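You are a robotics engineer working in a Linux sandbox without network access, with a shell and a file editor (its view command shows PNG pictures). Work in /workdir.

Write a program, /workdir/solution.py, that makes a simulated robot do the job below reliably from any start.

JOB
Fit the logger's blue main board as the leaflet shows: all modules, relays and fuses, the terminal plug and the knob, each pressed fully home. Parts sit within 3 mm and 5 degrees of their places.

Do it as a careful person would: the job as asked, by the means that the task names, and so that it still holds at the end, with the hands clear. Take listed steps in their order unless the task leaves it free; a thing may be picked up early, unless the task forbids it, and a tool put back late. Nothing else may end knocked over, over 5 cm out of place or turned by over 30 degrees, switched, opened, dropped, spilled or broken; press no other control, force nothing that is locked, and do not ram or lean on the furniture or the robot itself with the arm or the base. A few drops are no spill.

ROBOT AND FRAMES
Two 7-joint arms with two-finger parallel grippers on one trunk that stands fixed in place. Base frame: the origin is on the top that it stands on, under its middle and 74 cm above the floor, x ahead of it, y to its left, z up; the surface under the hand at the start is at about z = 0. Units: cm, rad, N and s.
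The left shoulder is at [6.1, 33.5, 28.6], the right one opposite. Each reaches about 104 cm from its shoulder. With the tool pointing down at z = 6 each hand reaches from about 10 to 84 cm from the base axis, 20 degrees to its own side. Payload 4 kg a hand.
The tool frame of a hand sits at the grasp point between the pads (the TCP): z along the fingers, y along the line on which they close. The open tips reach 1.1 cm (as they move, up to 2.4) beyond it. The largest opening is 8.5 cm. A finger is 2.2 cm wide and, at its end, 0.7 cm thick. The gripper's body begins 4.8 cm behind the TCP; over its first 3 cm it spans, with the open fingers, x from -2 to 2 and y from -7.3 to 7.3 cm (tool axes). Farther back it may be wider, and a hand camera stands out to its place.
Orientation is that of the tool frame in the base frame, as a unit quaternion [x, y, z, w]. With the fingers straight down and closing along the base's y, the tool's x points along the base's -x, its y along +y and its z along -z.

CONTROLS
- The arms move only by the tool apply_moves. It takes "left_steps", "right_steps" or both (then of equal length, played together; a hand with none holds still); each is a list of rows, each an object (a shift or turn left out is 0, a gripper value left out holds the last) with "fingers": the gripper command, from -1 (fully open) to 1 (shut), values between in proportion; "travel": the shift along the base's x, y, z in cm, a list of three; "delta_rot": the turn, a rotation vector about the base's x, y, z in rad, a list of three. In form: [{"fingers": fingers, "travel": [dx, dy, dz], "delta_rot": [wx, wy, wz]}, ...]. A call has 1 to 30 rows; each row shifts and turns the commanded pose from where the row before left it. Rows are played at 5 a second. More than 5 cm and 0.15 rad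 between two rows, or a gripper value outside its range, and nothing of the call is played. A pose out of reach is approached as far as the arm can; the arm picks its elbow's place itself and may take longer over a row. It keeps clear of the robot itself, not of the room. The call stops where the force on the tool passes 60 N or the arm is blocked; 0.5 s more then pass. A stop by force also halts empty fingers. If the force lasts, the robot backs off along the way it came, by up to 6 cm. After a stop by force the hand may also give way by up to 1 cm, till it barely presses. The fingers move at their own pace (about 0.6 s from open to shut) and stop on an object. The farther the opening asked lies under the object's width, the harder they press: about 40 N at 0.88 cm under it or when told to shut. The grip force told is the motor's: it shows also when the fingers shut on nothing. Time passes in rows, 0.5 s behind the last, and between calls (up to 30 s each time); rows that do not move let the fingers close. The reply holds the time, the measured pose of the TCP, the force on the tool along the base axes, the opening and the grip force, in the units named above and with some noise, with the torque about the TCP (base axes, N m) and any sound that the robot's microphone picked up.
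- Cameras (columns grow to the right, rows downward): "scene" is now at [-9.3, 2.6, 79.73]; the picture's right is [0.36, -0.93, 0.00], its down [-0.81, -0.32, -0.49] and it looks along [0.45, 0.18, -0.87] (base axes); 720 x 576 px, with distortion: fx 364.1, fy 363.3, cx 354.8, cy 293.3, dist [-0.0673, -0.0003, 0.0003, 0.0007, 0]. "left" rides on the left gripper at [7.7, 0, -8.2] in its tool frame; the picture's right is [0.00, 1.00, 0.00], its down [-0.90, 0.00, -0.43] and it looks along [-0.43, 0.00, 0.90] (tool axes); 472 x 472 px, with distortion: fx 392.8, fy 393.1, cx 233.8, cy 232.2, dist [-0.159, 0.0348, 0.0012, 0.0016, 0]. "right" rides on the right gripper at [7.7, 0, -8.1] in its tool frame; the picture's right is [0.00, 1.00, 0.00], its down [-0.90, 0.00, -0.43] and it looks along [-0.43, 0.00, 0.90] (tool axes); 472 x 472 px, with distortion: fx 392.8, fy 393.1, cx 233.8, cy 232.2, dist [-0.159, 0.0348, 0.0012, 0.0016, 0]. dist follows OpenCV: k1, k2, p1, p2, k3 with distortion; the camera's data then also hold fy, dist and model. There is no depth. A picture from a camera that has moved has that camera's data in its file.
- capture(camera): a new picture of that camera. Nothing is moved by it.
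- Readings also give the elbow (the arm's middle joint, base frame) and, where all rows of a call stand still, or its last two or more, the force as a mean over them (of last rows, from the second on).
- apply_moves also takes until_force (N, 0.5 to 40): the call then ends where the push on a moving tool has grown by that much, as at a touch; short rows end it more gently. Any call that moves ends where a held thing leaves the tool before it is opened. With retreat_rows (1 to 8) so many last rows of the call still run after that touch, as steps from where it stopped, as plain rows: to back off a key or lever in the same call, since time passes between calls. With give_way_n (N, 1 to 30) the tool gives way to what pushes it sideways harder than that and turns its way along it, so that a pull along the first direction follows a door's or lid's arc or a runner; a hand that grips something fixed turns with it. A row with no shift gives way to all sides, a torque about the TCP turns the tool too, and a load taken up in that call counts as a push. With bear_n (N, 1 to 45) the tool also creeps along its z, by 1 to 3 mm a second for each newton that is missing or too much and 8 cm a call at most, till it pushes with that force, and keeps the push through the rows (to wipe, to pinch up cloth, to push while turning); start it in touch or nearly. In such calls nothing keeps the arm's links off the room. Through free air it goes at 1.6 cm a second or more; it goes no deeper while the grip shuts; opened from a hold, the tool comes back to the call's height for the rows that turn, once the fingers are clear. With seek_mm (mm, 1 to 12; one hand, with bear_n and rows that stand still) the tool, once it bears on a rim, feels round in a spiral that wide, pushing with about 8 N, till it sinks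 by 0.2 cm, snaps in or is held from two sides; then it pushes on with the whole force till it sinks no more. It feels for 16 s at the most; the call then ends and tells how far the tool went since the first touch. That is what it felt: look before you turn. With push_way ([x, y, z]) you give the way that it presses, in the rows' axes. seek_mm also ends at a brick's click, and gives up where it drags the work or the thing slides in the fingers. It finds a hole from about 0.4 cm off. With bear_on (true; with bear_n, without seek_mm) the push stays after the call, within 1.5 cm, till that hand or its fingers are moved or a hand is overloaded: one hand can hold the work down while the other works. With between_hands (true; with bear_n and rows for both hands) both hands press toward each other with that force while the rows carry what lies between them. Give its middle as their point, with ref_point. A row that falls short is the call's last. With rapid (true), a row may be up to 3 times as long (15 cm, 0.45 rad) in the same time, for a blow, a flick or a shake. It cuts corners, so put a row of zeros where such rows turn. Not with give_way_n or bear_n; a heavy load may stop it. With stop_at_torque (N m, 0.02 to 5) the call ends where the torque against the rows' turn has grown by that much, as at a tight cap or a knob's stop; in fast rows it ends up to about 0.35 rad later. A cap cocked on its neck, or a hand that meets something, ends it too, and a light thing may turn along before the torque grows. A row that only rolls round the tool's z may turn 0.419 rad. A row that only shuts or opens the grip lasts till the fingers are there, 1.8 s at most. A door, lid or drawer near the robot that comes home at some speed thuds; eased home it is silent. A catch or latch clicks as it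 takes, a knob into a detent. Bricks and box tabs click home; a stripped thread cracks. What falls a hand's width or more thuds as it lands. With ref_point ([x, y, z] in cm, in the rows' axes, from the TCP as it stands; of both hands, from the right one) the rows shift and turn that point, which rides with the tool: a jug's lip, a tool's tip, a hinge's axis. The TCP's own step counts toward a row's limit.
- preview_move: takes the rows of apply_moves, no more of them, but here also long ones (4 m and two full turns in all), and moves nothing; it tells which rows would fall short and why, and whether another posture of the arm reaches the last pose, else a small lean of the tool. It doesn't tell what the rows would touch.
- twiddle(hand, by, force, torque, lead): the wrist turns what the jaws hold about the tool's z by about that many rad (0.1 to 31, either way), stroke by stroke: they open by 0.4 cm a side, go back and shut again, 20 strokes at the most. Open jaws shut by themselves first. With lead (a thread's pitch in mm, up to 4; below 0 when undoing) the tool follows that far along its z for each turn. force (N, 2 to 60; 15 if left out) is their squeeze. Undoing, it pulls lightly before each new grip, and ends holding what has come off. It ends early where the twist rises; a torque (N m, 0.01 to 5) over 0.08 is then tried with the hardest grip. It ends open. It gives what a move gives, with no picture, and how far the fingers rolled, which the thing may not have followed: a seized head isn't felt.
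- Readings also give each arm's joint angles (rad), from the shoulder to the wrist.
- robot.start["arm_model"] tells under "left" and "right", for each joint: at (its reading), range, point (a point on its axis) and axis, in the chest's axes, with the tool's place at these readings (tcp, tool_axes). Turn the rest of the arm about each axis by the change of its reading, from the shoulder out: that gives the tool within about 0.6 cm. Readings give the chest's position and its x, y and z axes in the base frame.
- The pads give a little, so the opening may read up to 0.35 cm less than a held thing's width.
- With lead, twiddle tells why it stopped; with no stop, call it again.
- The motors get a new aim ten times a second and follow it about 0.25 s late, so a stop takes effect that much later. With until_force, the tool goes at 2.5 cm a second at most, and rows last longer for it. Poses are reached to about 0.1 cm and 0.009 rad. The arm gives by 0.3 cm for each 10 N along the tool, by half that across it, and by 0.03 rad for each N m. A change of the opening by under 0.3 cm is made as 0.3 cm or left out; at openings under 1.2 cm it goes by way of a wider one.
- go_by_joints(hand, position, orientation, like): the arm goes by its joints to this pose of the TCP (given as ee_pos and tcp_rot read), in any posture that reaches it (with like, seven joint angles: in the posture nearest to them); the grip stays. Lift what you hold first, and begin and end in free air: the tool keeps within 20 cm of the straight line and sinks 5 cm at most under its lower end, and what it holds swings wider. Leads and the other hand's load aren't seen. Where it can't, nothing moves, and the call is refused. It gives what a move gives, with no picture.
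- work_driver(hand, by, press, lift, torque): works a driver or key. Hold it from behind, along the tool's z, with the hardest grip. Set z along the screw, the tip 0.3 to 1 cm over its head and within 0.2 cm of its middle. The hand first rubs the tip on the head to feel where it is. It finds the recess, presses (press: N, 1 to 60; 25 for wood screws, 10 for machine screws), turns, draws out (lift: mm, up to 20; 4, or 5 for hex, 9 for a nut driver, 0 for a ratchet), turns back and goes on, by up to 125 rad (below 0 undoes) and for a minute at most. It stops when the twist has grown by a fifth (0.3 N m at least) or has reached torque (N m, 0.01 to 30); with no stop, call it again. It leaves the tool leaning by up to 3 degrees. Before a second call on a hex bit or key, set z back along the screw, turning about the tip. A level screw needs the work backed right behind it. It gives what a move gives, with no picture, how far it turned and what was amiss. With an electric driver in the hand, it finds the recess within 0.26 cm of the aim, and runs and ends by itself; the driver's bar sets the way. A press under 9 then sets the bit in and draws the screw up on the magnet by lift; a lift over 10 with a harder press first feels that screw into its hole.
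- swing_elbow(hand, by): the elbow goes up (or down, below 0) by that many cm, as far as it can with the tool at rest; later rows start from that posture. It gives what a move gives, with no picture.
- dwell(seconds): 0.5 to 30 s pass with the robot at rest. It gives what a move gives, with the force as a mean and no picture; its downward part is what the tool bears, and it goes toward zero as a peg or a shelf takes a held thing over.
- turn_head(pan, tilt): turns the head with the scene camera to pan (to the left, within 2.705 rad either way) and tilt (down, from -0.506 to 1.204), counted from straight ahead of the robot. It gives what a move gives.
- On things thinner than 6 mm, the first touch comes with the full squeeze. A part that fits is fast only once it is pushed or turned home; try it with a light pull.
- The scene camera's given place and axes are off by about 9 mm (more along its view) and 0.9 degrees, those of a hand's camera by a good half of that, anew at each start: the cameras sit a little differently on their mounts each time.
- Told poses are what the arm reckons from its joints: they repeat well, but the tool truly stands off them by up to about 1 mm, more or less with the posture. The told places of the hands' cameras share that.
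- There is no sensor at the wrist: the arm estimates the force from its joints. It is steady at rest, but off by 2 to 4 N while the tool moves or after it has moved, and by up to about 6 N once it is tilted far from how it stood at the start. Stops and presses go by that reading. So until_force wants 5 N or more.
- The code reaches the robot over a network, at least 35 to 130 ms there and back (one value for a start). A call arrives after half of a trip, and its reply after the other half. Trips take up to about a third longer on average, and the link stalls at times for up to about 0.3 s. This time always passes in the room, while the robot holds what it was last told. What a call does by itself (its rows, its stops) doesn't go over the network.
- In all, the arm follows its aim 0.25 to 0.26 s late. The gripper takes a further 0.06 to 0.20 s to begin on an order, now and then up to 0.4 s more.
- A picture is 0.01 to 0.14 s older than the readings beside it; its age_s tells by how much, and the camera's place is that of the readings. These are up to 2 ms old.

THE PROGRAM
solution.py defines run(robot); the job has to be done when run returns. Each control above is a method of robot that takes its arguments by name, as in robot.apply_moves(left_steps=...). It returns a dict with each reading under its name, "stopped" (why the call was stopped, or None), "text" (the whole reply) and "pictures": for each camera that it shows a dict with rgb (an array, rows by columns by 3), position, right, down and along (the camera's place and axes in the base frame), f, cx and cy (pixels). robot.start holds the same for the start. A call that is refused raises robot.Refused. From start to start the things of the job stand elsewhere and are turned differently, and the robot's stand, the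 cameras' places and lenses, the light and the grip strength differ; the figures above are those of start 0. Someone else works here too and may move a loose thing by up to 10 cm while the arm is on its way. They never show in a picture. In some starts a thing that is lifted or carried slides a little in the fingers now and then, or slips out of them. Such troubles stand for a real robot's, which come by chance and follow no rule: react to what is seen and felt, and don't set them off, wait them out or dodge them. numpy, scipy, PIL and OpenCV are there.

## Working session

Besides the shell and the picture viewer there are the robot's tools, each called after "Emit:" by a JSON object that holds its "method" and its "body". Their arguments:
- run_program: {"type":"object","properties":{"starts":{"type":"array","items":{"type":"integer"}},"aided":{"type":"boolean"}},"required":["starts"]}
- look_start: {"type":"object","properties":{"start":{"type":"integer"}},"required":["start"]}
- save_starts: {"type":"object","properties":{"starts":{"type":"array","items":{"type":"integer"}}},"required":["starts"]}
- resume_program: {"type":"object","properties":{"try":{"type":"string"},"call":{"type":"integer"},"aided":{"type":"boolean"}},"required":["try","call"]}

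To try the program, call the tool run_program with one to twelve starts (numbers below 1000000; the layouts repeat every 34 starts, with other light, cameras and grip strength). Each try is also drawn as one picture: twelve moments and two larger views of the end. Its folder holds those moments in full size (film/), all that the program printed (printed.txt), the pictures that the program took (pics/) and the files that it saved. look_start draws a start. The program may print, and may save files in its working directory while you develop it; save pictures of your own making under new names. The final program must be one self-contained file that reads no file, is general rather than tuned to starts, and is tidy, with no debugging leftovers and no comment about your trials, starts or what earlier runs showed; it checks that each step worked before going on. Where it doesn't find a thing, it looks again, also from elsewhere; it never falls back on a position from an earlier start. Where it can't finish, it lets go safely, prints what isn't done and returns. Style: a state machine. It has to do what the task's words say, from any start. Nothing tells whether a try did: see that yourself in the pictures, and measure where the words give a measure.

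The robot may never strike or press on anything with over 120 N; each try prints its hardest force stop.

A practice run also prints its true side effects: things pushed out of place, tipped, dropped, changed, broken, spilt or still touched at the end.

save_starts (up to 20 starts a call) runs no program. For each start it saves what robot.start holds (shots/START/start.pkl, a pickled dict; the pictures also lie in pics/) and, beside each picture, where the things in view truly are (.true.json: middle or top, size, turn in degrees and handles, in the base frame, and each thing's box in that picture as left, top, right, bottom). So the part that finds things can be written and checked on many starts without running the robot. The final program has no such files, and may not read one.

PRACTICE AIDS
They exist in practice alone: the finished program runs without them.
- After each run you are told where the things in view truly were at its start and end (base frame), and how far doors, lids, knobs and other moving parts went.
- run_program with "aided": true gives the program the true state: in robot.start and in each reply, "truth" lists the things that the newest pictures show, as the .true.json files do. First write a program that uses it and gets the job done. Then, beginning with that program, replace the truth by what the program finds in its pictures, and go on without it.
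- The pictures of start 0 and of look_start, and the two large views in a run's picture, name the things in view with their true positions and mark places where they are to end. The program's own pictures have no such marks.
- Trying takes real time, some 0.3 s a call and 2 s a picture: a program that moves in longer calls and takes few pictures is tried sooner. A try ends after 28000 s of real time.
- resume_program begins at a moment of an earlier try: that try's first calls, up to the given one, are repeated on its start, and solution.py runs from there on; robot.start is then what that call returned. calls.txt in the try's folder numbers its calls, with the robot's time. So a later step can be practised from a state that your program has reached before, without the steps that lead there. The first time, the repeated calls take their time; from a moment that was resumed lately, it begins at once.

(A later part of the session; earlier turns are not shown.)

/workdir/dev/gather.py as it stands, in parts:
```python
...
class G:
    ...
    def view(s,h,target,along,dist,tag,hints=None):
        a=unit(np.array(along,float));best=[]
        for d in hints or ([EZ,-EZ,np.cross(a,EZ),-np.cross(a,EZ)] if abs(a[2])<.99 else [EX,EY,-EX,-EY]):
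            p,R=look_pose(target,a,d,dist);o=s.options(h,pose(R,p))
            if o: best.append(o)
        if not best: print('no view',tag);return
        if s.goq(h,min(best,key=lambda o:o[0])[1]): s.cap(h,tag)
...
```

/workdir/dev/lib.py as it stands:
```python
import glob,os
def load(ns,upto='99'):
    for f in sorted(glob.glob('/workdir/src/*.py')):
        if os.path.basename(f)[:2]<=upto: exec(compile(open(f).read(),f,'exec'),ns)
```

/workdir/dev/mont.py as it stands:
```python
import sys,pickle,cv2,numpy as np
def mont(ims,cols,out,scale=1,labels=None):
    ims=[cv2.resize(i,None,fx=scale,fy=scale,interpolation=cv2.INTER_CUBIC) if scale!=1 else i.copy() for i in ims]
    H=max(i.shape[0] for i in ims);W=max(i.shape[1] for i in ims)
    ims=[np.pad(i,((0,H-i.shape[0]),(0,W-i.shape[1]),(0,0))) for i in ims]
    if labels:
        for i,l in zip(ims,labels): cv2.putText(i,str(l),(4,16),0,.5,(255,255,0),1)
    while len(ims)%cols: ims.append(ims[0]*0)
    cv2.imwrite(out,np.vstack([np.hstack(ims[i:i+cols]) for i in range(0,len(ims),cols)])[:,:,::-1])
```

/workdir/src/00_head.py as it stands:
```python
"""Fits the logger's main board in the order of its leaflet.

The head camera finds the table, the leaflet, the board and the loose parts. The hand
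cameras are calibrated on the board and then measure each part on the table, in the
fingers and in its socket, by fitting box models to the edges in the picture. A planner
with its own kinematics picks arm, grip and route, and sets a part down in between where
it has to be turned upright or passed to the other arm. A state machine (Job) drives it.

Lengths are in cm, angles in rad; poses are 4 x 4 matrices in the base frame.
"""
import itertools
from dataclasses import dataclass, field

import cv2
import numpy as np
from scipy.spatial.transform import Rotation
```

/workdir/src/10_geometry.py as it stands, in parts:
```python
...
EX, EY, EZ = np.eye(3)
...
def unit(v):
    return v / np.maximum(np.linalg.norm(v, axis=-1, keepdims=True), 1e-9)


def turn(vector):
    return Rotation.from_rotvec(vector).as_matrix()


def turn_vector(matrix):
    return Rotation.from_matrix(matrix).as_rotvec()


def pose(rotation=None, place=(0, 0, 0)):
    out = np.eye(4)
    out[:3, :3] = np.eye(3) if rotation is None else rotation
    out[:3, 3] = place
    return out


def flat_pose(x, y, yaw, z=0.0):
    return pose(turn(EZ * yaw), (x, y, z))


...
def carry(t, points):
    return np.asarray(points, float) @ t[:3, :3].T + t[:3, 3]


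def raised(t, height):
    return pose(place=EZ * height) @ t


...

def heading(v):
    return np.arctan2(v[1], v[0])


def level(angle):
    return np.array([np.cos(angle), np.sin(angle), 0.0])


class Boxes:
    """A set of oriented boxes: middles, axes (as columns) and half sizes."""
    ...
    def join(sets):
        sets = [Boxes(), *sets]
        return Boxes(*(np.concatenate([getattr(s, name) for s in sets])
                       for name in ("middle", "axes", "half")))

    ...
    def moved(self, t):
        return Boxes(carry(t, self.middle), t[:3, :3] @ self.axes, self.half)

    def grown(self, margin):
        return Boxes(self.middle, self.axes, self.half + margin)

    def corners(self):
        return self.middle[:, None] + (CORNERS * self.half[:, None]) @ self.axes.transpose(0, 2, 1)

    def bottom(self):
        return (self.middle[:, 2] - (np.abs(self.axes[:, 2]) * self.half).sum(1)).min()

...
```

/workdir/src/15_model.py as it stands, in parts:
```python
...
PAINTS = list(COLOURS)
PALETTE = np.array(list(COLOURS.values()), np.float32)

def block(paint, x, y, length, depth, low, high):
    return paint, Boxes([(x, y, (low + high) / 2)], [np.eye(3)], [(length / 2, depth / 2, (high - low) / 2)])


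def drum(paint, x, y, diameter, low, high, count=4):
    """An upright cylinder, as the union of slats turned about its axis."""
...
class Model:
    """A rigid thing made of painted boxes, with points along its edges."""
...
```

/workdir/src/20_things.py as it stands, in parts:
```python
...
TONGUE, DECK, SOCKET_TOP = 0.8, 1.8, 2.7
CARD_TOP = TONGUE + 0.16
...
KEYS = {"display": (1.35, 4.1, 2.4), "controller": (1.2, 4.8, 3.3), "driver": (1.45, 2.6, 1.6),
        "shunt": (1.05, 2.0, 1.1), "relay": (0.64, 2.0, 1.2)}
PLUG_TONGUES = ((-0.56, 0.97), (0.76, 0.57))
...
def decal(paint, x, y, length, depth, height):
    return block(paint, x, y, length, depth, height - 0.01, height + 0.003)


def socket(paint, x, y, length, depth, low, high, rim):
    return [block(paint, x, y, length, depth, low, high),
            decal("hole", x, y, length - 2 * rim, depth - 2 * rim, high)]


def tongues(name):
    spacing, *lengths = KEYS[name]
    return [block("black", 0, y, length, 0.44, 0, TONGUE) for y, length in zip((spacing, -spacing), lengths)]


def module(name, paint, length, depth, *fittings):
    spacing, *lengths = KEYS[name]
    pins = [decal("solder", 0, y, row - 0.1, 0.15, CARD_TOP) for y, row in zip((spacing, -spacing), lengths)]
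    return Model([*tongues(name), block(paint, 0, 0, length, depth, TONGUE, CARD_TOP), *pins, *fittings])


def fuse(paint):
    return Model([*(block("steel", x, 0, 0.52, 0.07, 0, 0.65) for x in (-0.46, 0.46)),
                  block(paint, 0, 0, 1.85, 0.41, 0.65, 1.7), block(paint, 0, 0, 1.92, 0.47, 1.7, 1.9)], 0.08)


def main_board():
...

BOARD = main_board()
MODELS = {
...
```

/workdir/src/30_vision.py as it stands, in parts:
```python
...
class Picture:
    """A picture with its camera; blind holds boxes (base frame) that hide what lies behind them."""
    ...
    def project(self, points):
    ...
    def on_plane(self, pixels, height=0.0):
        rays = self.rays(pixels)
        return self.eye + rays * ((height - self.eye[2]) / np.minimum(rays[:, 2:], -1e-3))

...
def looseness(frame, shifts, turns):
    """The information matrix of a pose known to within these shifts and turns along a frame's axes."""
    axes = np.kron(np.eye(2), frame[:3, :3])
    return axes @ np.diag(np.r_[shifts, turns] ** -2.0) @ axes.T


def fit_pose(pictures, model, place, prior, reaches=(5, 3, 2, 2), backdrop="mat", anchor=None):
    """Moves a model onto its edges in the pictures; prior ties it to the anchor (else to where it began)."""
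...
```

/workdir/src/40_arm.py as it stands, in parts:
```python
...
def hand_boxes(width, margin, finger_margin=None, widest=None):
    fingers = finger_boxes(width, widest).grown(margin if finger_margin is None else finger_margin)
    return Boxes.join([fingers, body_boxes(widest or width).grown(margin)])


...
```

View /workdir/viz/a.png

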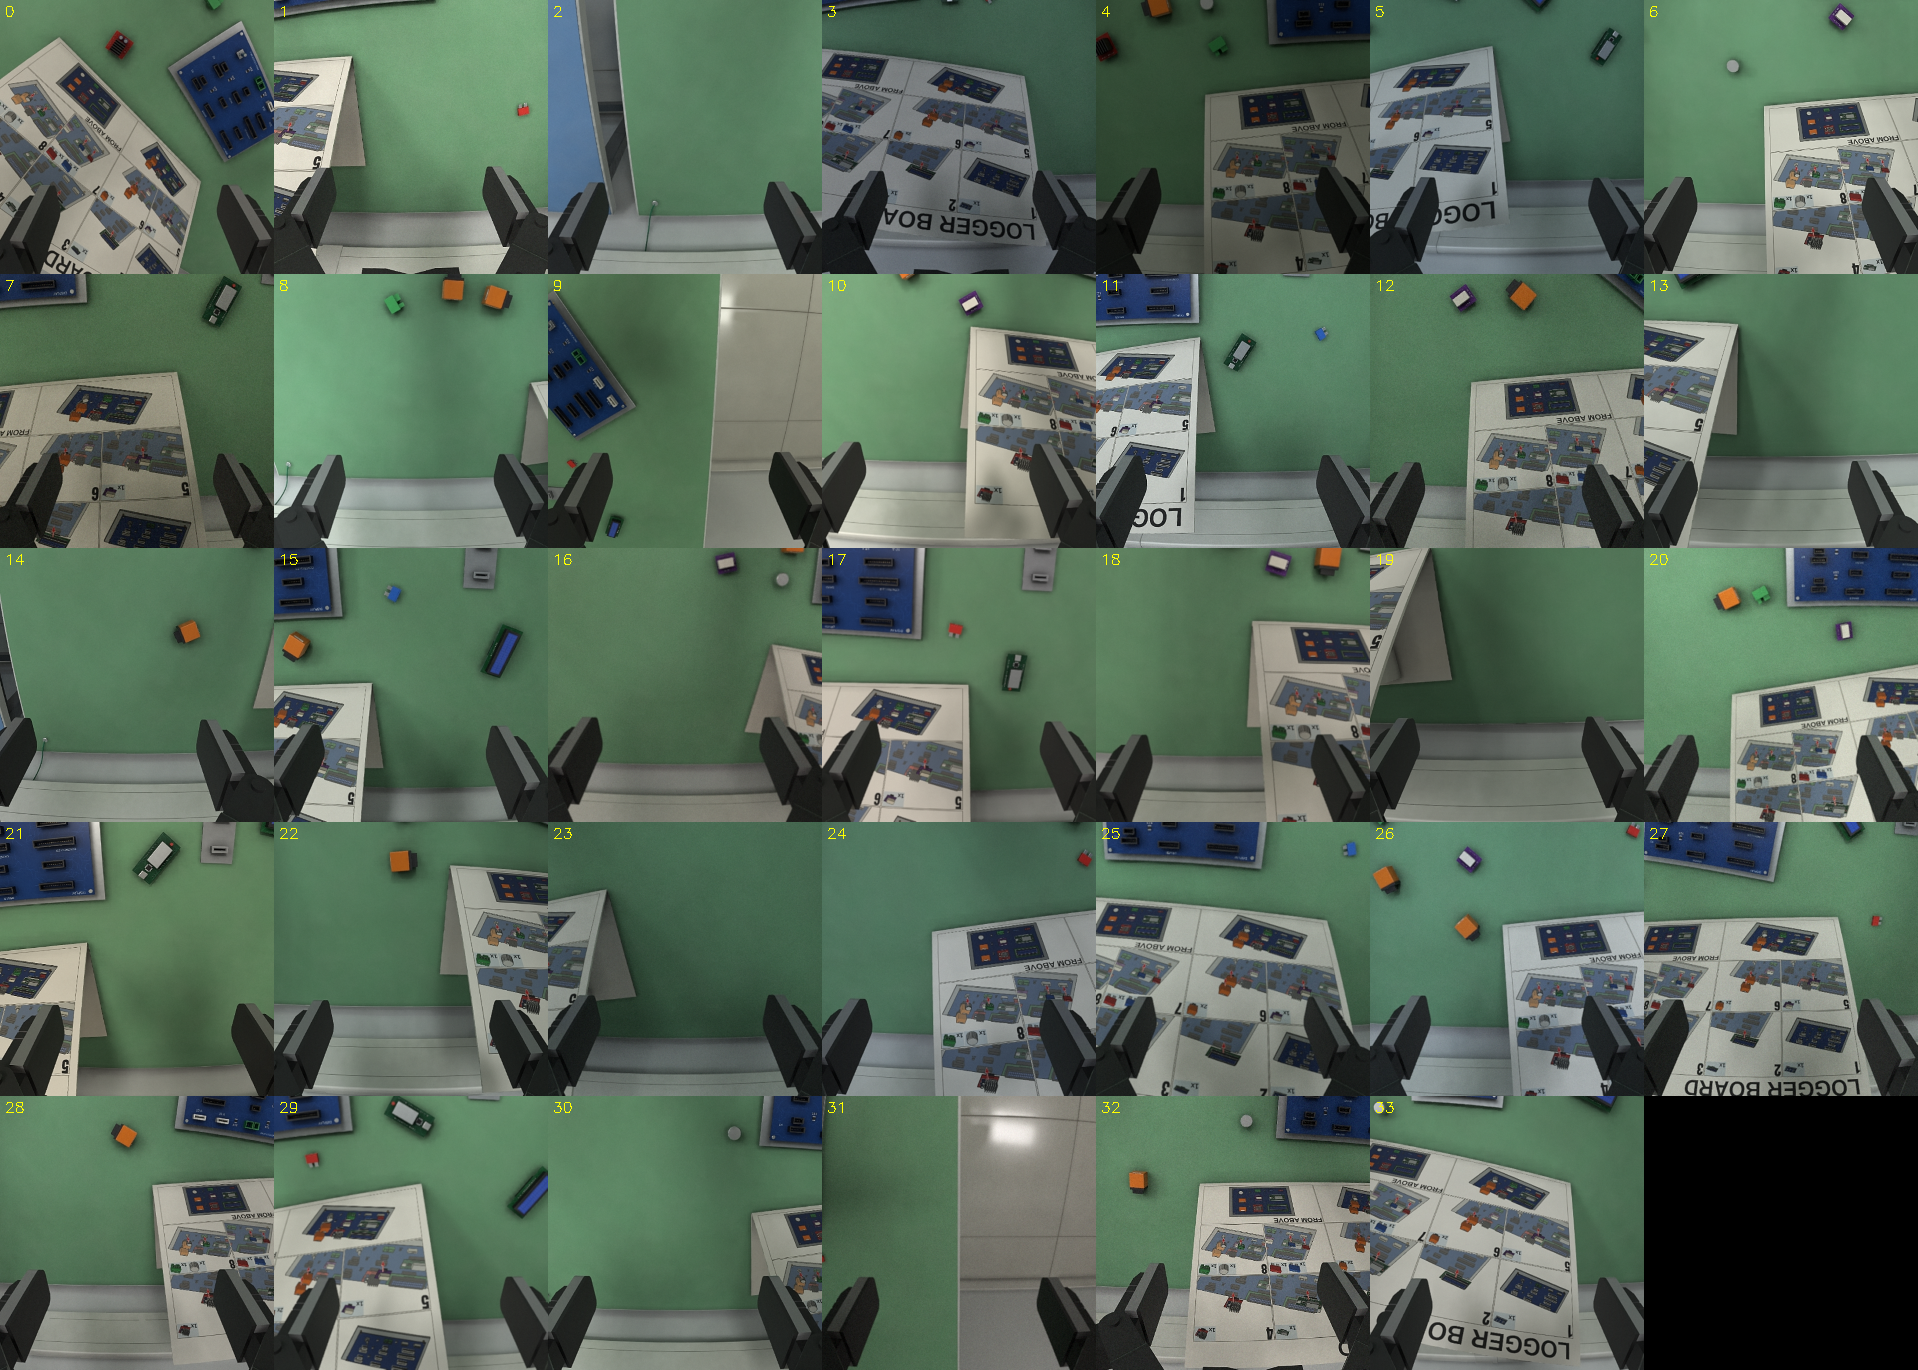

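```bash
cd /workdir; python3 - <<'E'
s=open('src/00_head.py').read()
s=s.replace('''import itertools
from dataclasses import dataclass, field
''','''import itertools
from dataclasses import dataclass, field
from functools import lru_cache
''').replace('''from scipy.spatial.transform import Rotation''','''from scipy.ndimage import distance_transform_edt
from scipy.spatial import ConvexHull
from scipy.spatial.transform import Rotation''')
open('src/00_head.py','w').write(s)

s=open('src/10_geometry.py').read()
s=s.replace('''def heading(v):''','''def lifting(direction):
    """The least rotation that makes a direction point up."""
    axis = np.cross(direction, EZ)
    return turn((unit(axis) if np.linalg.norm(axis) > 1e-6 else EX) * np.arccos(np.clip(direction[2], -1, 1)))


def heading(v):''')
open('src/10_geometry.py','w').write(s)

s=open('src/15_model.py').read()
s+='''
    def placed(self, rotation, middle):
        return pose(rotation, middle - rotation @ self.middle)

    def laid(self, rotation, x, y, height=0.0):
        """The pose with its middle over a point and its lowest corner at a height."""
        place = self.placed(rotation, np.array([x, y, 0.0]))
        return raised(place, height - self.boxes.moved(place).bottom())

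    def resting_sides(self):
        """The directions that can point up when the thing lies still on a table."""
        weight = np.average(self.boxes.middle, axis=0, weights=self.boxes.half.prod(1))
        planes = ConvexHull(self.boxes.corners().reshape(-1, 3)).equations
        normals, depths = planes[:, :3], -planes[:, 3] - planes[:, :3] @ weight
        slant = normals @ normals.T
        others = slant < np.cos(0.02)
        steady = ~(others & (depths[:, None] * (slant + 0.07 * np.sqrt(np.abs(1 - slant ** 2))) > depths)).any(1)
        return -normals[steady][np.argsort(depths[steady])]
'''
open('src/15_model.py','w').write(s)

s=open('src/20_things.py').read()
a=s.index('BOARD = main_board()')
s=s[:a]+'''def clasp(axis, x, y, length, depth, low, high, dislike=0.0, yaw=0.0):
    """A block of a part whose two faces across an axis the pads can hold."""
    half = np.array([length, depth, high - low]) / 2
    order = [(axis + 1) % 3, (axis + 2) % 3, axis]
    return Clasp(pose(turn(EZ * yaw)[:, order], (x, y, (low + high) / 2)), half[order], dislike)


@dataclass
class Clasp:
    """Its frame has z across the two faces; half holds its half sizes in that frame."""
    frame: np.ndarray
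    half: np.ndarray
    dislike: float


class Kind:
    """A kind of thing: model, clasps, turns about its z that change nothing, and its height when home."""

    def __init__(self, model, clasps=(), symmetry=1, home=2.0, lead=0.75):
        self.model, self.clasps, self.home, self.lead = model, clasps, home, lead
        self.twins = [flat_pose(0, 0, 2 * np.pi * k / symmetry) for k in range(symmetry)]
        self.sides = []
        for up in model.resting_sides():
            if all(up @ twin[:3, :3] @ other < 0.97 for other in self.sides for twin in self.twins):
                self.sides.append(up)
        self.telling = [paint for paint in np.unique(model.paints) if PAINTS[paint] not in DULL_PAINTS]


def module_kind(name, paint, length, depth, fittings, grip_block, dislikes):
    spacing, _, short = KEYS[name]
    clasps = [clasp(axis, *grip_block, dislike) for axis, dislike in enumerate(dislikes)]
    clasps.append(clasp(1, 0, 0, short, 2 * spacing + 0.44, 0, TONGUE, 1.0))
    return Kind(module(name, paint, length, depth, *fittings), clasps)


def fuse_kind(paint):
    return Kind(fuse(paint), [clasp(axis, 0, 0, 1.9, 0.44, 0.65, 1.9) for axis in (0, 1)], 2, 2.1, 0.62)


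BOARD = main_board()
KINDS = {
    "display": module_kind(
        "display", "laminate", 8.0, 3.6,
        [block("black", 0, 0, 7.08, 2.36, CARD_TOP, 1.86), decal("screen", 0, 0, 6.42, 1.53, 1.86)],
        (0, 0, 7.08, 2.36, CARD_TOP, 1.86), (1.0, 0.0)),
    "controller": module_kind(
        "controller", "pine", 6.2, 3.0,
        [block("steel", -0.6, 0, 3.0, 1.7, CARD_TOP, 1.75), block("steel", 2.68, 0, 0.84, 0.9, CARD_TOP, 1.28),
         drum("red", -2.63, 0.29, 0.38, CARD_TOP, 1.17, 2)],
        (-0.6, 0, 3.0, 1.7, CARD_TOP, 1.75), (1.0, 0.0)),
    "driver": module_kind(
        "driver", "wine", 3.6, 3.6,
        [block("black", -0.39, 0, 2.2, 2.0, CARD_TOP, 1.25),
         *(block("black", -1.415 + 0.41 * k, 0, 0.15, 2.0, 1.25, 2.68) for k in range(6)),
         *(drum("navy", 1.25, y, 0.77, CARD_TOP, 2.02, 3) for y in (-0.49, 0.49)),
         *(drum("steel", 1.25, y, 0.57, 2.01, 2.04, 3) for y in (-0.49, 0.49))],
        (-0.39, 0, 2.2, 2.0, CARD_TOP, 2.68), (1.0, 0.0)),
    "shunt": module_kind(
        "shunt", "violet", 3.0, 2.8, [block("white", -0.2, 0, 2.2, 1.2, CARD_TOP, 1.95)],
        (-0.2, 0, 2.2, 1.2, CARD_TOP, 1.95), (0.0, 0.8)),
    "relay": Kind(
        Model([*tongues("relay"), block("black", 0, 0, 2.78, 2.16, TONGUE, 1.2),
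               block("orange", 0, 0, 2.78, 2.16, 1.2, 3.87), decal("white", 0, 0.67, 1.7, 0.36, 3.87)]),
        [*(clasp(axis, 0, 0, 2.78, 2.16, TONGUE, 3.87) for axis in (0, 1)), clasp(2, 0, 0, 1.2, 1.7, 0, 3.87, 2.0)]),
    "red fuse": fuse_kind("red"),
    "blue fuse": fuse_kind("blue"),
    "plug": Kind(
        Model([*(block("green", x, 0, length, 0.79, 0, TONGUE) for x, length in PLUG_TONGUES),
               block("green", 0, 0, 2.39, 1.47, TONGUE, 2.27)], 0.1),
        [*(clasp(axis, 0, 0, 2.39, 1.47, TONGUE, 2.27) for axis in (0, 1)), clasp(2, 0, 0, 2.0, 0.79, 0, 2.27, 2.0)]),
    "knob": Kind(
        Model([drum("mirror", 0, 0, 2.0, 0, 1.65, 6), drum("steel", 0, 0, 1.93, 1.65, 1.68, 6),
               drum("hole", 0, 0, 0.65, -0.003, 0.01, 2)], 0.1),
        [clasp(1, 0, 0, 0.6, 2.02, 0, 1.68, 0.0, yaw) for yaw in np.arange(6) * np.pi / 6], 12, 3.2, 1.1),
    "stand": Kind(
        Model([block("grey", 0, 0, 4.4, 7.58, 0, 0.3),
               *(piece for y in (-2, 2) for piece in socket("grey", 0, y, 2.15, 0.85, 0.3, 1.2, 0.3))], 0.2), (), 2),
}
'''
open('src/20_things.py','w').write(s)
s=open('src/15_model.py').read()
s=s.replace('''PALETTE = np''','''DULL_PAINTS = ("black", "hole", "mirror", "solder", "navy")
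PALETTE = np''')
open('src/15_model.py','w').write(s)
E
cat > src/35_search.py <<'E'
# ---------------------------------------------------------------------------- finding things by colour and shape

CODE_LOW, CODE_STEP, CODE_SHAPE = np.array([-1.7, -1.9, 2.0]), np.array([0.045, 0.045, 0.125]), (84, 80, 32)
TELLING = 3.0
BOX_RIM = np.array([p for p in itertools.product((-1, -0.5, 0, 0.5, 1), repeat=3) if np.sum(np.abs(p) == 1) >= 2])


def colour_codes(rgb):
    """Cells of a table over two hues and the brightness."""
    red, green, blue = np.moveaxis(np.maximum(rgb, 0) + 8, -1, 0)
    place = np.log(np.stack([red / green, blue / green, (red + green + blue) / 3], -1))
    cells = np.rint((place - CODE_LOW) / CODE_STEP).astype(int)
    return np.ravel_multi_index(tuple(np.moveaxis(cells, -1, 0)), CODE_SHAPE, mode="clip")


@lru_cache(None)
def misfit_table(paint):
    """How badly each colour suits a paint that may lie in shade, catch light from the mat or shine."""
    if PAINTS[paint] == "mat":
        looks = [(0.5, 1.5, [0], [0], 0.0), (0.25, 2.0, [0, 6], [0, 0.5], 0.7), (0.04, 0.25, [0], [0, 0.5, 1], 2.0)]
    else:
        brightest = 2.3 if PAINTS[paint] == "steel" else 1.35
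        looks = [(0.3, brightest, [0, 5, 10], [0, 0.5], 0.0), (0.1, 2.3, [0, 10, 20, 35], [0, 0.5, 1], 1.5)]
    table = np.full(CODE_SHAPE, 6.0, np.float32)
    for darkest, brightest, hazes, tints, rarity in looks:
        free = np.ones(CODE_SHAPE, bool)
        shades = np.geomspace(darkest, brightest, 60)[:, None] * PALETTE[paint]
        for haze, tint in itertools.product(hazes, tints):
            free.flat[colour_codes(shades * (1 - tint * np.array([0.16, 0, 0.18])) + haze)] = False
        table = np.minimum(table, 0.5 * distance_transform_edt(free, 0.5) ** 2 + rarity)
    return table.astype(np.float32).ravel()


def paint_boxes(image, picture, boxes, values):
    """Draws boxes in their order."""
    rims = boxes.middle[:, None] + (BOX_RIM * boxes.half[:, None]) @ boxes.axes.transpose(0, 2, 1)
    for pixels, value in zip(picture.project(rims), np.broadcast_to(values, len(boxes))):
        pixels = pixels[pixels[:, 0] > -999]
        if len(pixels) > 2:
            cv2.fillConvexPoly(image, cv2.convexHull(np.rint(pixels * 8).astype(np.int32)), int(value), shift=3)


def paint_balls(image, picture, balls, value):
    for ball in balls:
        way = ball[:3] - picture.eye
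        if np.linalg.norm(way) > 1.05 * ball[3] and unit(way) @ picture.pose[:3, 2] > 0.2:
            ring = np.array([level(angle) for angle in np.arange(12) * np.pi / 6]) @ lifting(unit(way))
            pixels = picture.project(ball[:3] + ring * ball[3] * 1.1)
            cv2.fillConvexPoly(image, cv2.convexHull(np.rint(pixels[pixels[:, 0] > -999]).astype(np.int32)), value)


def widened(mask, pixels):
    return cv2.dilate(mask.astype(np.uint8), np.ones((2 * int(pixels) + 1,) * 2, np.uint8)) > 0


class Evidence:
    """Pixel by pixel, how much better a paint explains a picture than the mat and the known things do."""

    def __init__(self, picture, seen, known=(), tolerance=3):
        self.picture, self.seen, self.codes, self.maps = picture, seen, colour_codes(picture.smooth), {}
        labels = np.zeros(seen.shape, np.uint8)
        if known:
            boxes = Boxes.join(model.boxes.moved(place) for model, place in known)
            paints = np.concatenate([model.paints for model, _ in known])
            order = np.argsort(boxes.corners()[:, :, 2].max(1), kind="stable")
            paint_boxes(labels, picture, boxes[order], paints[order])
        self.backdrop = np.full(seen.shape, 6.0, np.float32)
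        for paint in np.unique(labels):
            there = widened(labels == paint, tolerance)
            self.backdrop[there] = np.minimum(self.backdrop, misfit_table(paint)[self.codes])[there]

    def of(self, paint):
        if paint not in self.maps:
            self.maps[paint] = np.clip(self.backdrop - misfit_table(paint)[self.codes], -TELLING, TELLING) * self.seen
        return self.maps[paint]

    def of_any(self, paints):
        return np.max([self.of(paint) for paint in paints], axis=0).clip(0)

    def seeds(self, kind, height, count):
        """Where the colours of a kind gather: points at a height."""
        picture = self.picture
        blur = 0.3 * kind.model.radius * picture.scale(picture.on_plane(picture.centre, height)[0])
        heat = cv2.GaussianBlur(self.of_any(kind.telling), (0, 0), max(blur, 1.0))
        for _ in range(count):
            _, top, _, pixel = cv2.minMaxLoc(heat)
            if top < 0.5:
                return
            cv2.circle(heat, pixel, int(3.5 * blur) + 2, 0, -1)
            yield picture.on_plane(np.array(pixel, float), height)[0]

    def judge(self, kind, place):
        """The evidence that a thing at this place explains (cm2), and how well it fills its outline and no more."""
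        model, picture = kind.model, self.picture
        middle = carry(place, model.middle)
        scale = picture.scale(middle)
        reach = 1.3 * (model.radius + 0.7) * scale
        step = max(1, int(reach / 45))
        steps = np.arange(-reach, reach, step)
        pixels = np.rint(picture.project(middle) + np.stack(np.meshgrid(steps, steps), -1)).astype(int)
        entry = model.boxes.moved(place).entry(picture.eye, picture.rays(pixels))
        inside = np.isfinite(entry.min(1)).reshape(pixels.shape[:2])
        paints = model.paints[entry.argmin(1)].reshape(inside.shape)
        at = tuple(np.moveaxis(np.clip(pixels, 0, picture.size - 1)[..., ::-1], -1, 0))
        seen = picture.inside(pixels) & self.seen[at]
        if not (inside & seen).any():
            return Verdict(0.0, -1.0, 0.0)
        gain = sum(self.of(paint)[at][inside & seen & (paints == paint)].sum() for paint in np.unique(model.paints))
        ring = widened(inside, 0.6 * scale / step + 2) & ~widened(inside, 0.15 * scale / step + 1)
        spill = np.where(seen, self.of_any(kind.telling)[at], 1.0)[ring].mean()
        return Verdict(gain * (step / scale) ** 2, (gain / (inside & seen).sum() - 2 * spill) / TELLING,
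                       seen[inside].mean())


@dataclass
class Verdict:
    gain: float
    quality: float
    in_view: float


class Patch:
    """The evidence round a point on a coarse grid, against which a model is tried in many rotations."""

    def __init__(self, evidence, model, point, cells, slack):
        self.picture, self.model, self.point = evidence.picture, model, point
        self.step = max(1.0, model.radius * self.picture.scale(point) / cells)
        self.centre, self.paints = self.picture.project(point), np.unique(model.paints)
        self.rays = self.picture.rays(self.grid(int(1.25 * cells)))
        self.shifts = self.grid(slack).reshape(-1, 2)
        area, side = self.grid(int(1.25 * cells) + slack).astype(np.float32), 2 * int(1.25 * cells) + 1
        maps = np.stack([cv2.remap(cv2.blur(evidence.of(paint), (int(self.step / 2) * 2 + 1,) * 2), area, None,
                                   cv2.INTER_LINEAR) for paint in self.paints], -1)
        self.windows = np.lib.stride_tricks.sliding_window_view(maps, (side, side), (0, 1)).reshape(len(self.shifts), -1)

    def grid(self, count):
        steps = np.arange(-count, count + 1) * self.step
        return self.centre + np.stack(np.meshgrid(steps, steps), -1)

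    def match(self, rotations):
        """For each rotation the best score and the ray on which the model's middle then lies."""
        stencils = []
        for rotation in rotations:
            entry = self.model.boxes.moved(self.model.placed(rotation, self.point)).entry(self.picture.eye, self.rays)
            paints = np.where(np.isfinite(entry.min(1)), self.model.paints[entry.argmin(1)], -1)
            stencils.append((paints == self.paints[:, None]).ravel())
        scores = np.array(stencils, np.float32) @ self.windows.T * (self.step / self.picture.scale(self.point)) ** 2
        return scores.max(1), unit(self.picture.rays(self.shifts[scores.argmax(1)]))


def crossing(eyes, rays):
    """The point nearest to several lines of sight."""
    across = np.eye(3) - rays[:, :, None] * rays[:, None]
    return np.linalg.solve(across.sum(0), np.einsum("nij,nj->i", across, eyes))


def guesses(views, model, ups, point, count):
    """Likely poses near a point: lying on the table if there is one view, anywhere if there are more."""
    eyes = np.array([view.picture.eye for view in views])

    def best(patches, rotations):
        scores, rays = zip(*(patch.match(rotations) for patch in patches))
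        scores, rays = np.sum(scores, 0), np.array(rays)
        for index in np.argsort(-scores):
            if len(views) > 1:
                yield model.placed(rotations[index], crossing(eyes, rays[:, index]))
            else:
                height, ray = carry(model.laid(rotations[index], 0, 0), model.middle)[2], rays[0, index]
                yield model.laid(rotations[index], *(eyes[0] + ray * (height - eyes[0, 2]) / ray[2])[:2])

    rotations = [turn(EZ * yaw) @ lifting(up) for up in ups for yaw in np.arange(20) * np.pi / 10]
    chosen = []
    for place in best([Patch(view, model, point, 11, 9) for view in views], rotations):
        if all(np.trace(place[:3, :3] @ other[:3, :3].T) < 2.7 for other in chosen):
            chosen.append(place)
        if len(chosen) == count:
            break
    axes = np.eye(3) if len(views) > 1 else [EZ]
    for place in chosen:
        for angle in (0.13, 0.08, 0.04) if len(views) > 1 else (0.11, 0.04):
            patches = [Patch(view, model, carry(place, model.middle), 18, 4) for view in views]
            place = next(best(patches, [turn(np.dot(signs, axes) * angle) @ place[:3, :3]
                                        for signs in itertools.product((0, -1, 1), repeat=len(axes))]))
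        yield place


ON_TABLE = looseness(np.eye(4), (0.5, 0.5, 0.01), (0.001, 0.001, 0.2))
ANYWHERE = looseness(np.eye(4), (0.4, 0.4, 0.4), (0.2, 0.2, 0.2))
ALL_SIDES = np.array([level(2.4 * k) * np.sqrt(1 - z * z) + z * EZ for k, z in enumerate(np.linspace(-0.98, 0.98, 50))])


@dataclass
class Sighting:
    kind: Kind
    place: np.ndarray
    gain: float
    quality: float
    support: float

    @property
    def merit(self):
        return self.gain * (0.5 + self.support)

    @property
    def sound(self):
        return self.quality > 0.25 and self.support > 0.4


def examine(views, kind, place, prior, reach=0.25):
    """Fits a kind of thing near a place and judges the outcome."""
    pictures = [view.picture for view in views]
    widest = max(3.0, reach * pictures[0].scale(place[:3, 3]))
    fit = fit_pose(pictures, kind.model, place, prior, (widest, 0.6 * widest + 0.8, 2.5, 2))
    verdicts = [view.judge(kind, fit.place) for view in views]
    whole = min(verdict.in_view for verdict in verdicts) > 0.75
    return Sighting(kind, fit.place, sum(verdict.gain for verdict in verdicts),
                    np.mean([verdict.quality for verdict in verdicts]) if whole else -1.0, fit.support)


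def search(views, kind, point):
    """The best sighting of a kind near a point, on the table (one view) or in any pose (more views)."""
    if len(views) > 1:
        found = guesses(views, kind.model, [*kind.sides, *ALL_SIDES], point, 6)
        return max((examine(views, kind, place, ANYWHERE) for place in found), key=lambda seen: seen.merit)
    found = guesses(views, kind.model, kind.sides, point, 4)
    return max((examine(views, kind, place, ON_TABLE) for place in found), key=lambda seen: seen.merit)
E
cat > dev/t_search.py <<'E'
import sys,pickle,time;sys.path.insert(0,'/workdir/dev')
import lib;lib.load(globals(),'49')
from mont import mont
np.set_printoptions(precision=2,suppress=True,linewidth=170)
ALL=pickle.load(open('/workdir/dev/allt.pkl','rb'))
NAMES={'display module':'display','controller module':'controller','red driver module':'driver','purple shunt module':'shunt','orange relay':'relay','red blade fuse':'red fuse','blue blade fuse':'blue fuse','green terminal plug':'plug','silver knob':'knob','fuse stand':'stand'}
def true_pose(t,m):
    R=turn(EZ*np.radians(t['yaw']))@turn(EX*np.radians(t['tilt']));return m.laid(R,*t['centre'][:2])
def outline(im,pic,m,P,col,S=1):
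    pts=carry(P,m.points);b=m.boxes.moved(P);v=b.grown(-.003).entry(pic.eye,pts-pic.eye).min(1)>1
    for p in pic.project(pts[v]): cv2.circle(im,tuple(np.round(((p+.5)*S-.5)*8).astype(int)),3,col,-1,8,3)
if __name__=='__main__':
    for k,v in KINDS.items(): print(k,[np.round(s,2).tolist() for s in v.sides])
    ims=[];lab=[]
    for n in eval(sys.argv[1]):
        s=pickle.load(open('/workdir/shots/%d/start.pkl'%n,'rb'))
        for h in('left','right'):
            T=pose(Rotation.from_quat(s[h+'_tcp_rot']).as_matrix(),s[h+'_ee_pos'])
            pic=Picture(s['pictures'][h],blind=hand_boxes(8.5,.3)[:8].moved(T));hid=np.zeros((472,472),np.uint8);paint_boxes(hid,pic,pic.blind,1)
            tr=[]
            for t in ALL[n%34]:
                F=flat_pose(*t['centre'][:2],np.radians(t['yaw']))
                if 'leaflet' in t['name']: paint_boxes(hid,pic,Boxes.of([(-21,21,0,33,-17,0)]).grown(1.5).moved(F@pose(turn(EX*.95),(0,-9.65,0))),1)
                elif 'board' in t['name']: paint_boxes(hid,pic,BOARD.hull.grown(1).moved(F),1)
                else: tr.append((NAMES[t['name']],true_pose(t,KINDS[NAMES[t['name']]].model)))
            tr=[(k,P) for k,P in tr if pic.inside(pic.project(P[:3,3]),-10)]
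            if not tr: continue
            mat=(misfit_table(0)[colour_codes(pic.smooth)]<2);hull=np.zeros_like(hid);o=cv2.morphologyEx(mat.astype(np.uint8),cv2.MORPH_OPEN,np.ones((25,25)))
            cv2.fillConvexPoly(hull,cv2.convexHull(cv2.findNonZero(o)),1)
            ev=Evidence(pic,(hid==0)&(hull>0));t0=time.time();im=cv2.resize(np.clip(pic.rgb,0,255).astype(np.uint8),None,fx=1,fy=1)
            for k,kind in KINDS.items():
                for p in ev.seeds(kind,.8,3):
                    f=search([ev],kind,p);c=carry(f.place,kind.model.middle)
                    near=min(tr,key=lambda t:np.linalg.norm(carry(t[1],KINDS[t[0]].model.middle)-c));d=np.linalg.norm(carry(near[1],KINDS[near[0]].model.middle)-c)
                    right=near[0]==k and d<2.5
                    ang=min(np.degrees(np.linalg.norm(turn_vector((f.place@tw)[:3,:3]@near[1][:3,:3].T))) for tw in kind.twins)
                    if right or f.quality>.1: print(n,h,'%-10s'%k,'OK ' if right else 'at %s'%near[0],'d %.1f ang %3.0f gain %.1f q %.2f sup %.2f'%(d,ang,f.gain,f.quality,f.support),'' if f.sound==right else '<<<<')
                    if f.sound: outline(im,pic,kind.model,f.place,(255,255,0))
            ims.append(im);lab.append('%d %s %.1fs'%(n,h,time.time()-t0))
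    mont(ims[:16],4,'/workdir/viz/a.png',1,lab)
E
python3 dev/t_search.py "range(0,12)"
```

```text
display [[0.0, 0.0, -1.0], [0.0, 0.0, 1.0]]
controller [[-0.0, -0.0, -1.0], [0.0, 0.0, 1.0], [0.0, -0.77, -0.64]]
driver [[0.0, 0.0, 1.0], [0.0, 0.0, -1.0], [0.0, -0.91, -0.42], [-0.59, -0.0, -0.81], [-0.0, 0.91, -0.42], [-0.99, -0.0, -0.17], [0.98, 0.0, -0.18]]
shunt [[0.0, 0.0, -1.0], [0.0, -0.78, -0.63], [-0.0, 0.78, -0.63], [0.0, 0.0, 1.0], [0.63, 0.13, 0.77], [-0.86, -0.0, -0.52], [0.85, -0.0, 0.53], [0.98, 0.0, -0.2]]
relay [[0.0, -1.0, 0.0], [-0.0, 1.0, -0.0], [-1.0, 0.0, -0.0], [1.0, 0.0, 0.0], [-0.0, 0.0, -1.0], [0.0, 0.0, 1.0]]
red fuse [[0.0, 1.0, 0.03], [-0.0, -0.0, -1.0], [-1.0, -0.0, 0.03]]
blue fuse [[0.0, 1.0, 0.03], [-0.0, -0.0, -1.0], [-1.0, -0.0, 0.03]]
plug [[-0.0, 1.0, -0.0], [-0.0, -1.0, 0.0], [0.0, 0.0, -1.0], [1.0, 0.0, 0.0], [-1.0, 0.0, 0.0], [0.0, 0.0, 1.0]]
knob [[-0.0, -0.0, 1.0], [-0.0, 0.0, -1.0], [-0.87, -0.5, -0.0]]
stand [[0.0, 0.0, 1.0], [-0.0, 0.0, -1.0]]
0 left display    OK  d 0.5 ang   0 gain 63.6 q 0.70 sup 0.90 
0 left display    OK  d 0.5 ang   0 gain 63.6 q 0.70 sup 0.90 
0 left controller OK  d 0.4 ang   0 gain 35.2 q 0.58 sup 0.87 
0 left driver     at controller d 0.9 ang 142 gain 7.6 q 0.12 sup 0.23 
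0 left shunt      at controller d 0.4 ang 129 gain 6.0 q 0.16 sup 0.28 
0 left relay      OK  d 0.3 ang   2 gain 32.7 q 0.61 sup 0.58 
0 left plug       at controller d 2.2 ang 119 gain 8.1 q 0.41 sup 0.52 <<<<
0 left plug       at relay d 1.6 ang 110 gain 5.5 q 0.16 sup 0.40 
0 left plug       at display d 3.1 ang 180 gain 8.7 q 0.14 sup 0.55 
0 left knob       at controller d 1.1 ang  10 gain 10.4 q 0.45 sup 0.34 
0 left stand      OK  d 0.6 ang   1 gain 83.6 q 0.95 sup 0.92 
0 right driver     OK  d 0.5 ang 180 gain 38.1 q 0.84 sup 0.71 
0 right driver     OK  d 0.5 ang 180 gain 38.1 q 0.84 sup 0.71 
0 right driver     OK  d 0.5 ang 180 gain 38.2 q 0.85 sup 0.71 
0 right shunt      at driver d 0.9 ang 178 gain 12.0 q 0.29 sup 0.54 <<<<
0 right shunt      at driver d 0.9 ang 178 gain 12.0 q 0.29 sup 0.53 <<<<
0 right relay      at driver d 0.8 ang 180 gain 13.0 q 0.13 sup 0.64 
0 right relay      at driver d 0.7 ang 180 gain 13.0 q 0.13 sup 0.70 
0 right plug       at driver d 1.2 ang  90 gain 3.3 q 0.19 sup 0.41 
0 right plug       at driver d 17.2 ang  91 gain 11.4 q 0.58 sup 0.51 <<<<
0 right knob       at driver d 1.3 ang  12 gain 9.3 q 0.55 sup 0.27 
0 right knob       at driver d 1.3 ang  14 gain 9.4 q 0.55 sup 0.26 
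0 right knob       at driver d 1.3 ang  12 gain 9.4 q 0.55 sup 0.26 
1 left red fuse   OK  d 1.2 ang   2 gain 9.4 q 0.85 sup 0.77 
1 left blue fuse  at red fuse d 1.2 ang   2 gain 1.7 q 0.15 sup 0.62 
2 left shunt      OK  d 1.1 ang  20 gain 0.9 q -1.00 sup 0.00 <<<<
3 left red fuse   OK  d 0.7 ang   5 gain 1.4 q -1.00 sup 1.00 <<<<
3 right plug       OK  d 1.0 ang   2 gain 19.4 q 0.95 sup 0.62 
3 right plug       OK  d 1.0 ang   2 gain 19.4 q 0.95 sup 0.62 
3 right plug       OK  d 1.0 ang   2 gain 19.4 q 0.95 sup 0.62 
4 left display    OK  d 0.5 ang   1 gain 57.4 q 0.54 sup 0.62 
4 left display    OK  d 0.7 ang   1 gain 59.9 q 0.58 sup 0.62 
4 left display    OK  d 0.5 ang   1 gain 57.4 q 0.53 sup 0.62 
4 left blue fuse  at display d 2.9 ang  89 gain 9.6 q 0.26 sup 0.34 
4 left plug       at display d 2.4 ang 179 gain 9.7 q 0.19 sup 0.44 
4 left plug       at display d 3.2 ang   1 gain 7.7 q 0.33 sup 0.32 
4 left plug       at display d 2.4 ang 179 gain 9.7 q 0.19 sup 0.44 
4 left knob       at display d 2.3 ang  90 gain 3.2 q 0.12 sup 0.37 
4 left knob       at display d 1.6 ang  91 gain 3.3 q 0.12 sup 0.35 
4 right driver     OK  d 0.9 ang   1 gain 29.9 q 0.48 sup 0.87 
4 right driver     OK  d 0.9 ang   1 gain 29.9 q 0.48 sup 0.87 
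4 right shunt      at driver d 0.9 ang 144 gain 13.2 q 0.26 sup 0.45 <<<<
4 right relay      OK  d 0.7 ang   4 gain 32.5 q 0.54 sup 0.53 
4 right red fuse   at driver d 1.3 ang  88 gain 10.9 q 0.16 sup 0.68 
4 right blue fuse  at relay d 1.0 ang 121 gain 3.5 q 0.40 sup 0.24 
4 right plug       OK  d 0.8 ang 180 gain 15.8 q 0.91 sup 0.39 <<<<
4 right knob       OK  d 0.8 ang  13 gain 8.9 q -1.00 sup 0.77 <<<<
4 right knob       at driver d 1.1 ang   3 gain 10.7 q 0.31 sup 0.46 <<<<
4 right knob       at relay d 1.6 ang  10 gain 6.0 q 0.21 sup 0.31 
5 left controller OK  d 0.6 ang   0 gain 41.3 q 0.57 sup 0.73 
5 left controller OK  d 0.6 ang   0 gain 41.3 q 0.57 sup 0.73 
5 left driver     at controller d 1.1 ang 120 gain 9.7 q 0.20 sup 0.21 
5 left driver     at controller d 0.9 ang 119 gain 8.3 q 0.11 sup 0.23 
5 left shunt      at controller d 1.1 ang 135 gain 8.2 q 0.22 sup 0.35 
5 left shunt      at controller d 1.0 ang 135 gain 8.4 q 0.23 sup 0.37 
5 left plug       at controller d 14.0 ang  91 gain 7.7 q 0.18 sup 0.55 
5 left plug       at controller d 1.4 ang  85 gain 9.9 q 0.41 sup 0.45 <<<<
5 left plug       at controller d 1.1 ang 130 gain 9.7 q 0.30 sup 0.41 <<<<
5 left knob       at controller d 0.6 ang  14 gain 12.3 q 0.29 sup 0.31 
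5 left knob       at controller d 0.6 ang  13 gain 12.3 q 0.29 sup 0.32 
5 left knob       at controller d 1.7 ang   4 gain 12.0 q 0.38 sup 0.33 
5 right knob       OK  d 0.6 ang   7 gain 12.4 q 0.82 sup 0.52 
5 right knob       OK  d 0.6 ang   9 gain 12.3 q 0.82 sup 0.55 
6 left red fuse   OK  d 0.4 ang   1 gain 10.2 q 0.97 sup 1.00 
6 left knob       at red fuse d 0.8 ang  89 gain 1.8 q 0.14 sup 0.44 
6 right shunt      OK  d 0.7 ang   0 gain 30.0 q 0.88 sup 0.88 
6 right shunt      OK  d 0.7 ang   0 gain 30.1 q 0.88 sup 0.87 
6 right relay      at shunt d 1.1 ang 180 gain 10.0 q 0.26 sup 0.61 <<<<
6 right knob       at shunt d 0.6 ang   9 gain 10.1 q 0.34 sup 0.32 
6 right knob       OK  d 0.6 ang  13 gain 10.4 q 0.80 sup 0.93 
6 right knob       at shunt d 0.6 ang   8 gain 10.2 q 0.34 sup 0.32 
7 left controller OK  d 0.4 ang   1 gain 45.9 q 0.59 sup 0.71 
7 left controller OK  d 0.4 ang   1 gain 45.9 q 0.59 sup 0.70 
7 left controller OK  d 0.4 ang   1 gain 45.8 q 0.59 sup 0.71 
7 left driver     at controller d 0.7 ang 153 gain 8.8 q 0.16 sup 0.26 
7 left driver     at controller d 0.7 ang 153 gain 8.7 q 0.15 sup 0.26 
7 left shunt      at controller d 0.8 ang 129 gain 8.7 q 0.21 sup 0.33 
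7 left shunt      at controller d 0.7 ang 129 gain 8.8 q 0.23 sup 0.30 
7 left relay      at controller d 1.1 ang 180 gain 7.4 q 0.11 sup 0.25 
7 left relay      at controller d 1.1 ang 180 gain 7.0 q 0.12 sup 0.27 
7 left plug       at controller d 2.3 ang 119 gain 11.5 q 0.39 sup 0.60 <<<<
7 left plug       at controller d 1.4 ang 120 gain 7.7 q 0.20 sup 0.36 
7 left plug       at controller d 2.3 ang 119 gain 11.5 q 0.39 sup 0.58 <<<<
7 left knob       at controller d 0.3 ang  15 gain 12.4 q 0.22 sup 0.41 
7 left knob       at controller d 0.3 ang   2 gain 12.7 q 0.23 sup 0.36 
7 right driver     OK  d 0.3 ang 180 gain 33.8 q 0.76 sup 0.54 
7 right shunt      at driver d 0.5 ang 178 gain 12.0 q 0.18 sup 0.55 
7 right shunt      at relay d 1.2 ang 179 gain 2.8 q 0.14 sup 0.22 
7 right relay      OK  d 0.3 ang   1 gain 30.4 q 0.78 sup 0.90 
7 right relay      at driver d 0.6 ang 180 gain 15.3 q 0.19 sup 0.50 
7 right blue fuse  at knob d 0.8 ang 116 gain 1.3 q 0.11 sup 0.36 
7 right plug       OK  d 0.4 ang   1 gain 17.5 q 0.92 sup 0.45 
7 right plug       at relay d 1.2 ang  90 gain 2.2 q 0.11 sup 0.24 
7 right plug       at driver d 0.9 ang  92 gain 3.1 q 0.16 sup 0.46 
7 right knob       OK  d 0.5 ang  15 gain 11.4 q 0.91 sup 0.53 
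7 right knob       at driver d 1.2 ang   9 gain 8.1 q 0.27 sup 0.47 <<<<
8 right driver     at relay d 1.1 ang 177 gain 3.1 q 0.11 sup 0.14 
8 right shunt      at relay d 1.3 ang 180 gain 4.4 q 0.17 sup 0.25 
8 right relay      at relay d 6.7 ang 102 gain 38.1 q 0.74 sup 0.84 <<<<
8 right relay      OK  d 0.6 ang   1 gain 41.7 q 0.87 sup 0.60 
8 right relay      at relay d 6.7 ang 102 gain 38.1 q 0.74 sup 0.84 <<<<
8 right red fuse   at relay d 2.2 ang  90 gain 3.4 q 0.45 sup 0.31 
8 right blue fuse  at relay d 2.2 ang  90 gain 2.8 q 0.36 sup 0.32 
8 right plug       OK  d 1.1 ang 180 gain 14.5 q 0.81 sup 0.41 
8 right plug       at relay d 1.4 ang 126 gain 3.8 q 0.20 sup 0.24 
8 right knob       at relay d 1.7 ang  90 gain 5.4 q 0.31 sup 0.04 
9 right controller OK  d 0.4 ang   0 gain 14.1 q 0.26 sup 0.83 
9 right driver     OK  d 0.4 ang   0 gain 31.2 q 0.57 sup 0.74 
9 right driver     OK  d 0.4 ang   0 gain 31.2 q 0.57 sup 0.74 
9 right shunt      at driver d 0.7 ang 152 gain 14.7 q 0.21 sup 0.40 
9 right shunt      at controller d 1.0 ang 130 gain 9.3 q 0.51 sup 0.20 
9 right shunt      at driver d 0.4 ang 178 gain 13.9 q 0.14 sup 0.46 
9 right relay      OK  d 0.4 ang   0 gain 32.1 q 0.84 sup 0.81 
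9 right relay      at driver d 0.7 ang 180 gain 17.5 q 0.24 sup 0.54 
9 right plug       at driver d 0.9 ang 180 gain 6.9 q 0.13 sup 0.74 
9 right plug       at controller d 1.8 ang 163 gain 2.7 q 0.13 sup 0.36 
9 right knob       at driver d 0.8 ang  14 gain 11.1 q 0.20 sup 0.44 
9 right knob       at controller d 0.4 ang   9 gain 9.2 q 0.37 sup 0.49 <<<<
9 right knob       at driver d 0.7 ang   4 gain 11.4 q 0.24 sup 0.43 
10 right shunt      OK  d 1.0 ang   0 gain 26.1 q 0.84 sup 0.91 
10 right shunt      OK  d 1.0 ang   0 gain 26.1 q 0.84 sup 0.91 
10 right relay      at shunt d 1.3 ang 180 gain 12.1 q 0.37 sup 0.72 <<<<
10 right knob       at shunt d 0.8 ang   0 gain 9.3 q 0.39 sup 0.41 <<<<
10 right knob       at shunt d 37.3 ang  15 gain 11.1 q 0.32 sup 0.54 <<<<
10 right knob       at shunt d 37.2 ang  91 gain 11.7 q 0.37 sup 0.48 <<<<
11 left controller OK  d 0.3 ang   0 gain 41.5 q 0.71 sup 0.90 
11 left controller OK  d 0.3 ang   0 gain 41.5 q 0.71 sup 0.90 
11 left driver     at controller d 1.3 ang 138 gain 8.2 q 0.27 sup 0.25 
11 left driver     at controller d 1.4 ang 136 gain 8.0 q 0.23 sup 0.30 
11 left shunt      at controller d 0.9 ang 137 gain 7.4 q 0.16 sup 0.24 
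11 left shunt      at controller d 0.6 ang 132 gain 7.6 q 0.24 sup 0.24 
11 left relay      at controller d 1.8 ang 180 gain 10.3 q 0.25 sup 0.47 <<<<
11 left relay      at controller d 1.4 ang 180 gain 11.9 q 0.37 sup 0.33 
11 left blue fuse  OK  d 0.4 ang   1 gain 11.2 q 0.98 sup 0.98 
11 left plug       at controller d 2.2 ang  90 gain 6.5 q 0.15 sup 0.44 
11 left plug       at controller d 1.9 ang  89 gain 7.1 q 0.41 sup 0.46 <<<<
11 left plug       at controller d 1.6 ang  90 gain 7.0 q 0.37 sup 0.55 <<<<
11 left knob       at controller d 1.4 ang  13 gain 10.2 q 0.44 sup 0.42 <<<<
11 left knob       at controller d 0.2 ang  12 gain 10.1 q 0.28 sup 0.45 <<<<
11 right shunt      at relay d 1.3 ang 179 gain 5.2 q 0.15 sup 0.29 
11 right relay      OK  d 0.6 ang   0 gain 38.1 q 0.90 sup 0.64 
11 right relay      OK  d 0.6 ang   0 gain 38.1 q 0.90 sup 0.65 
11 right relay      OK  d 0.6 ang   0 gain 38.1 q 0.90 sup 0.65 
11 right red fuse   at relay d 2.0 ang   2 gain 4.7 q 0.30 sup 0.17 
11 right red fuse   at relay d 2.0 ang   3 gain 4.9 q 0.33 sup 0.17 
11 right red fuse   at relay d 2.0 ang   2 gain 4.6 q 0.29 sup 0.17 
11 right blue fuse  at relay d 2.0 ang  59 gain 3.8 q 0.28 sup 0.15 
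11 right blue fuse  at relay d 2.2 ang  61 gain 3.7 q 0.30 sup 0.15 
11 right blue fuse  at relay d 2.0 ang   2 gain 3.4 q 0.19 sup 0.14 
11 right plug       OK  d 0.6 ang   3 gain 16.1 q 0.83 sup 0.43 
11 right plug       at relay d 1.9 ang 177 gain 5.7 q 0.38 sup 0.23 
11 right plug       OK  d 0.6 ang   3 gain 16.1 q 0.83 sup 0.43 
11 right knob       at relay d 2.4 ang   2 gain 7.2 q 0.43 sup 0.38 
11 right knob       at relay d 2.4 ang   4 gain 7.2 q 0.43 sup 0.38 
```

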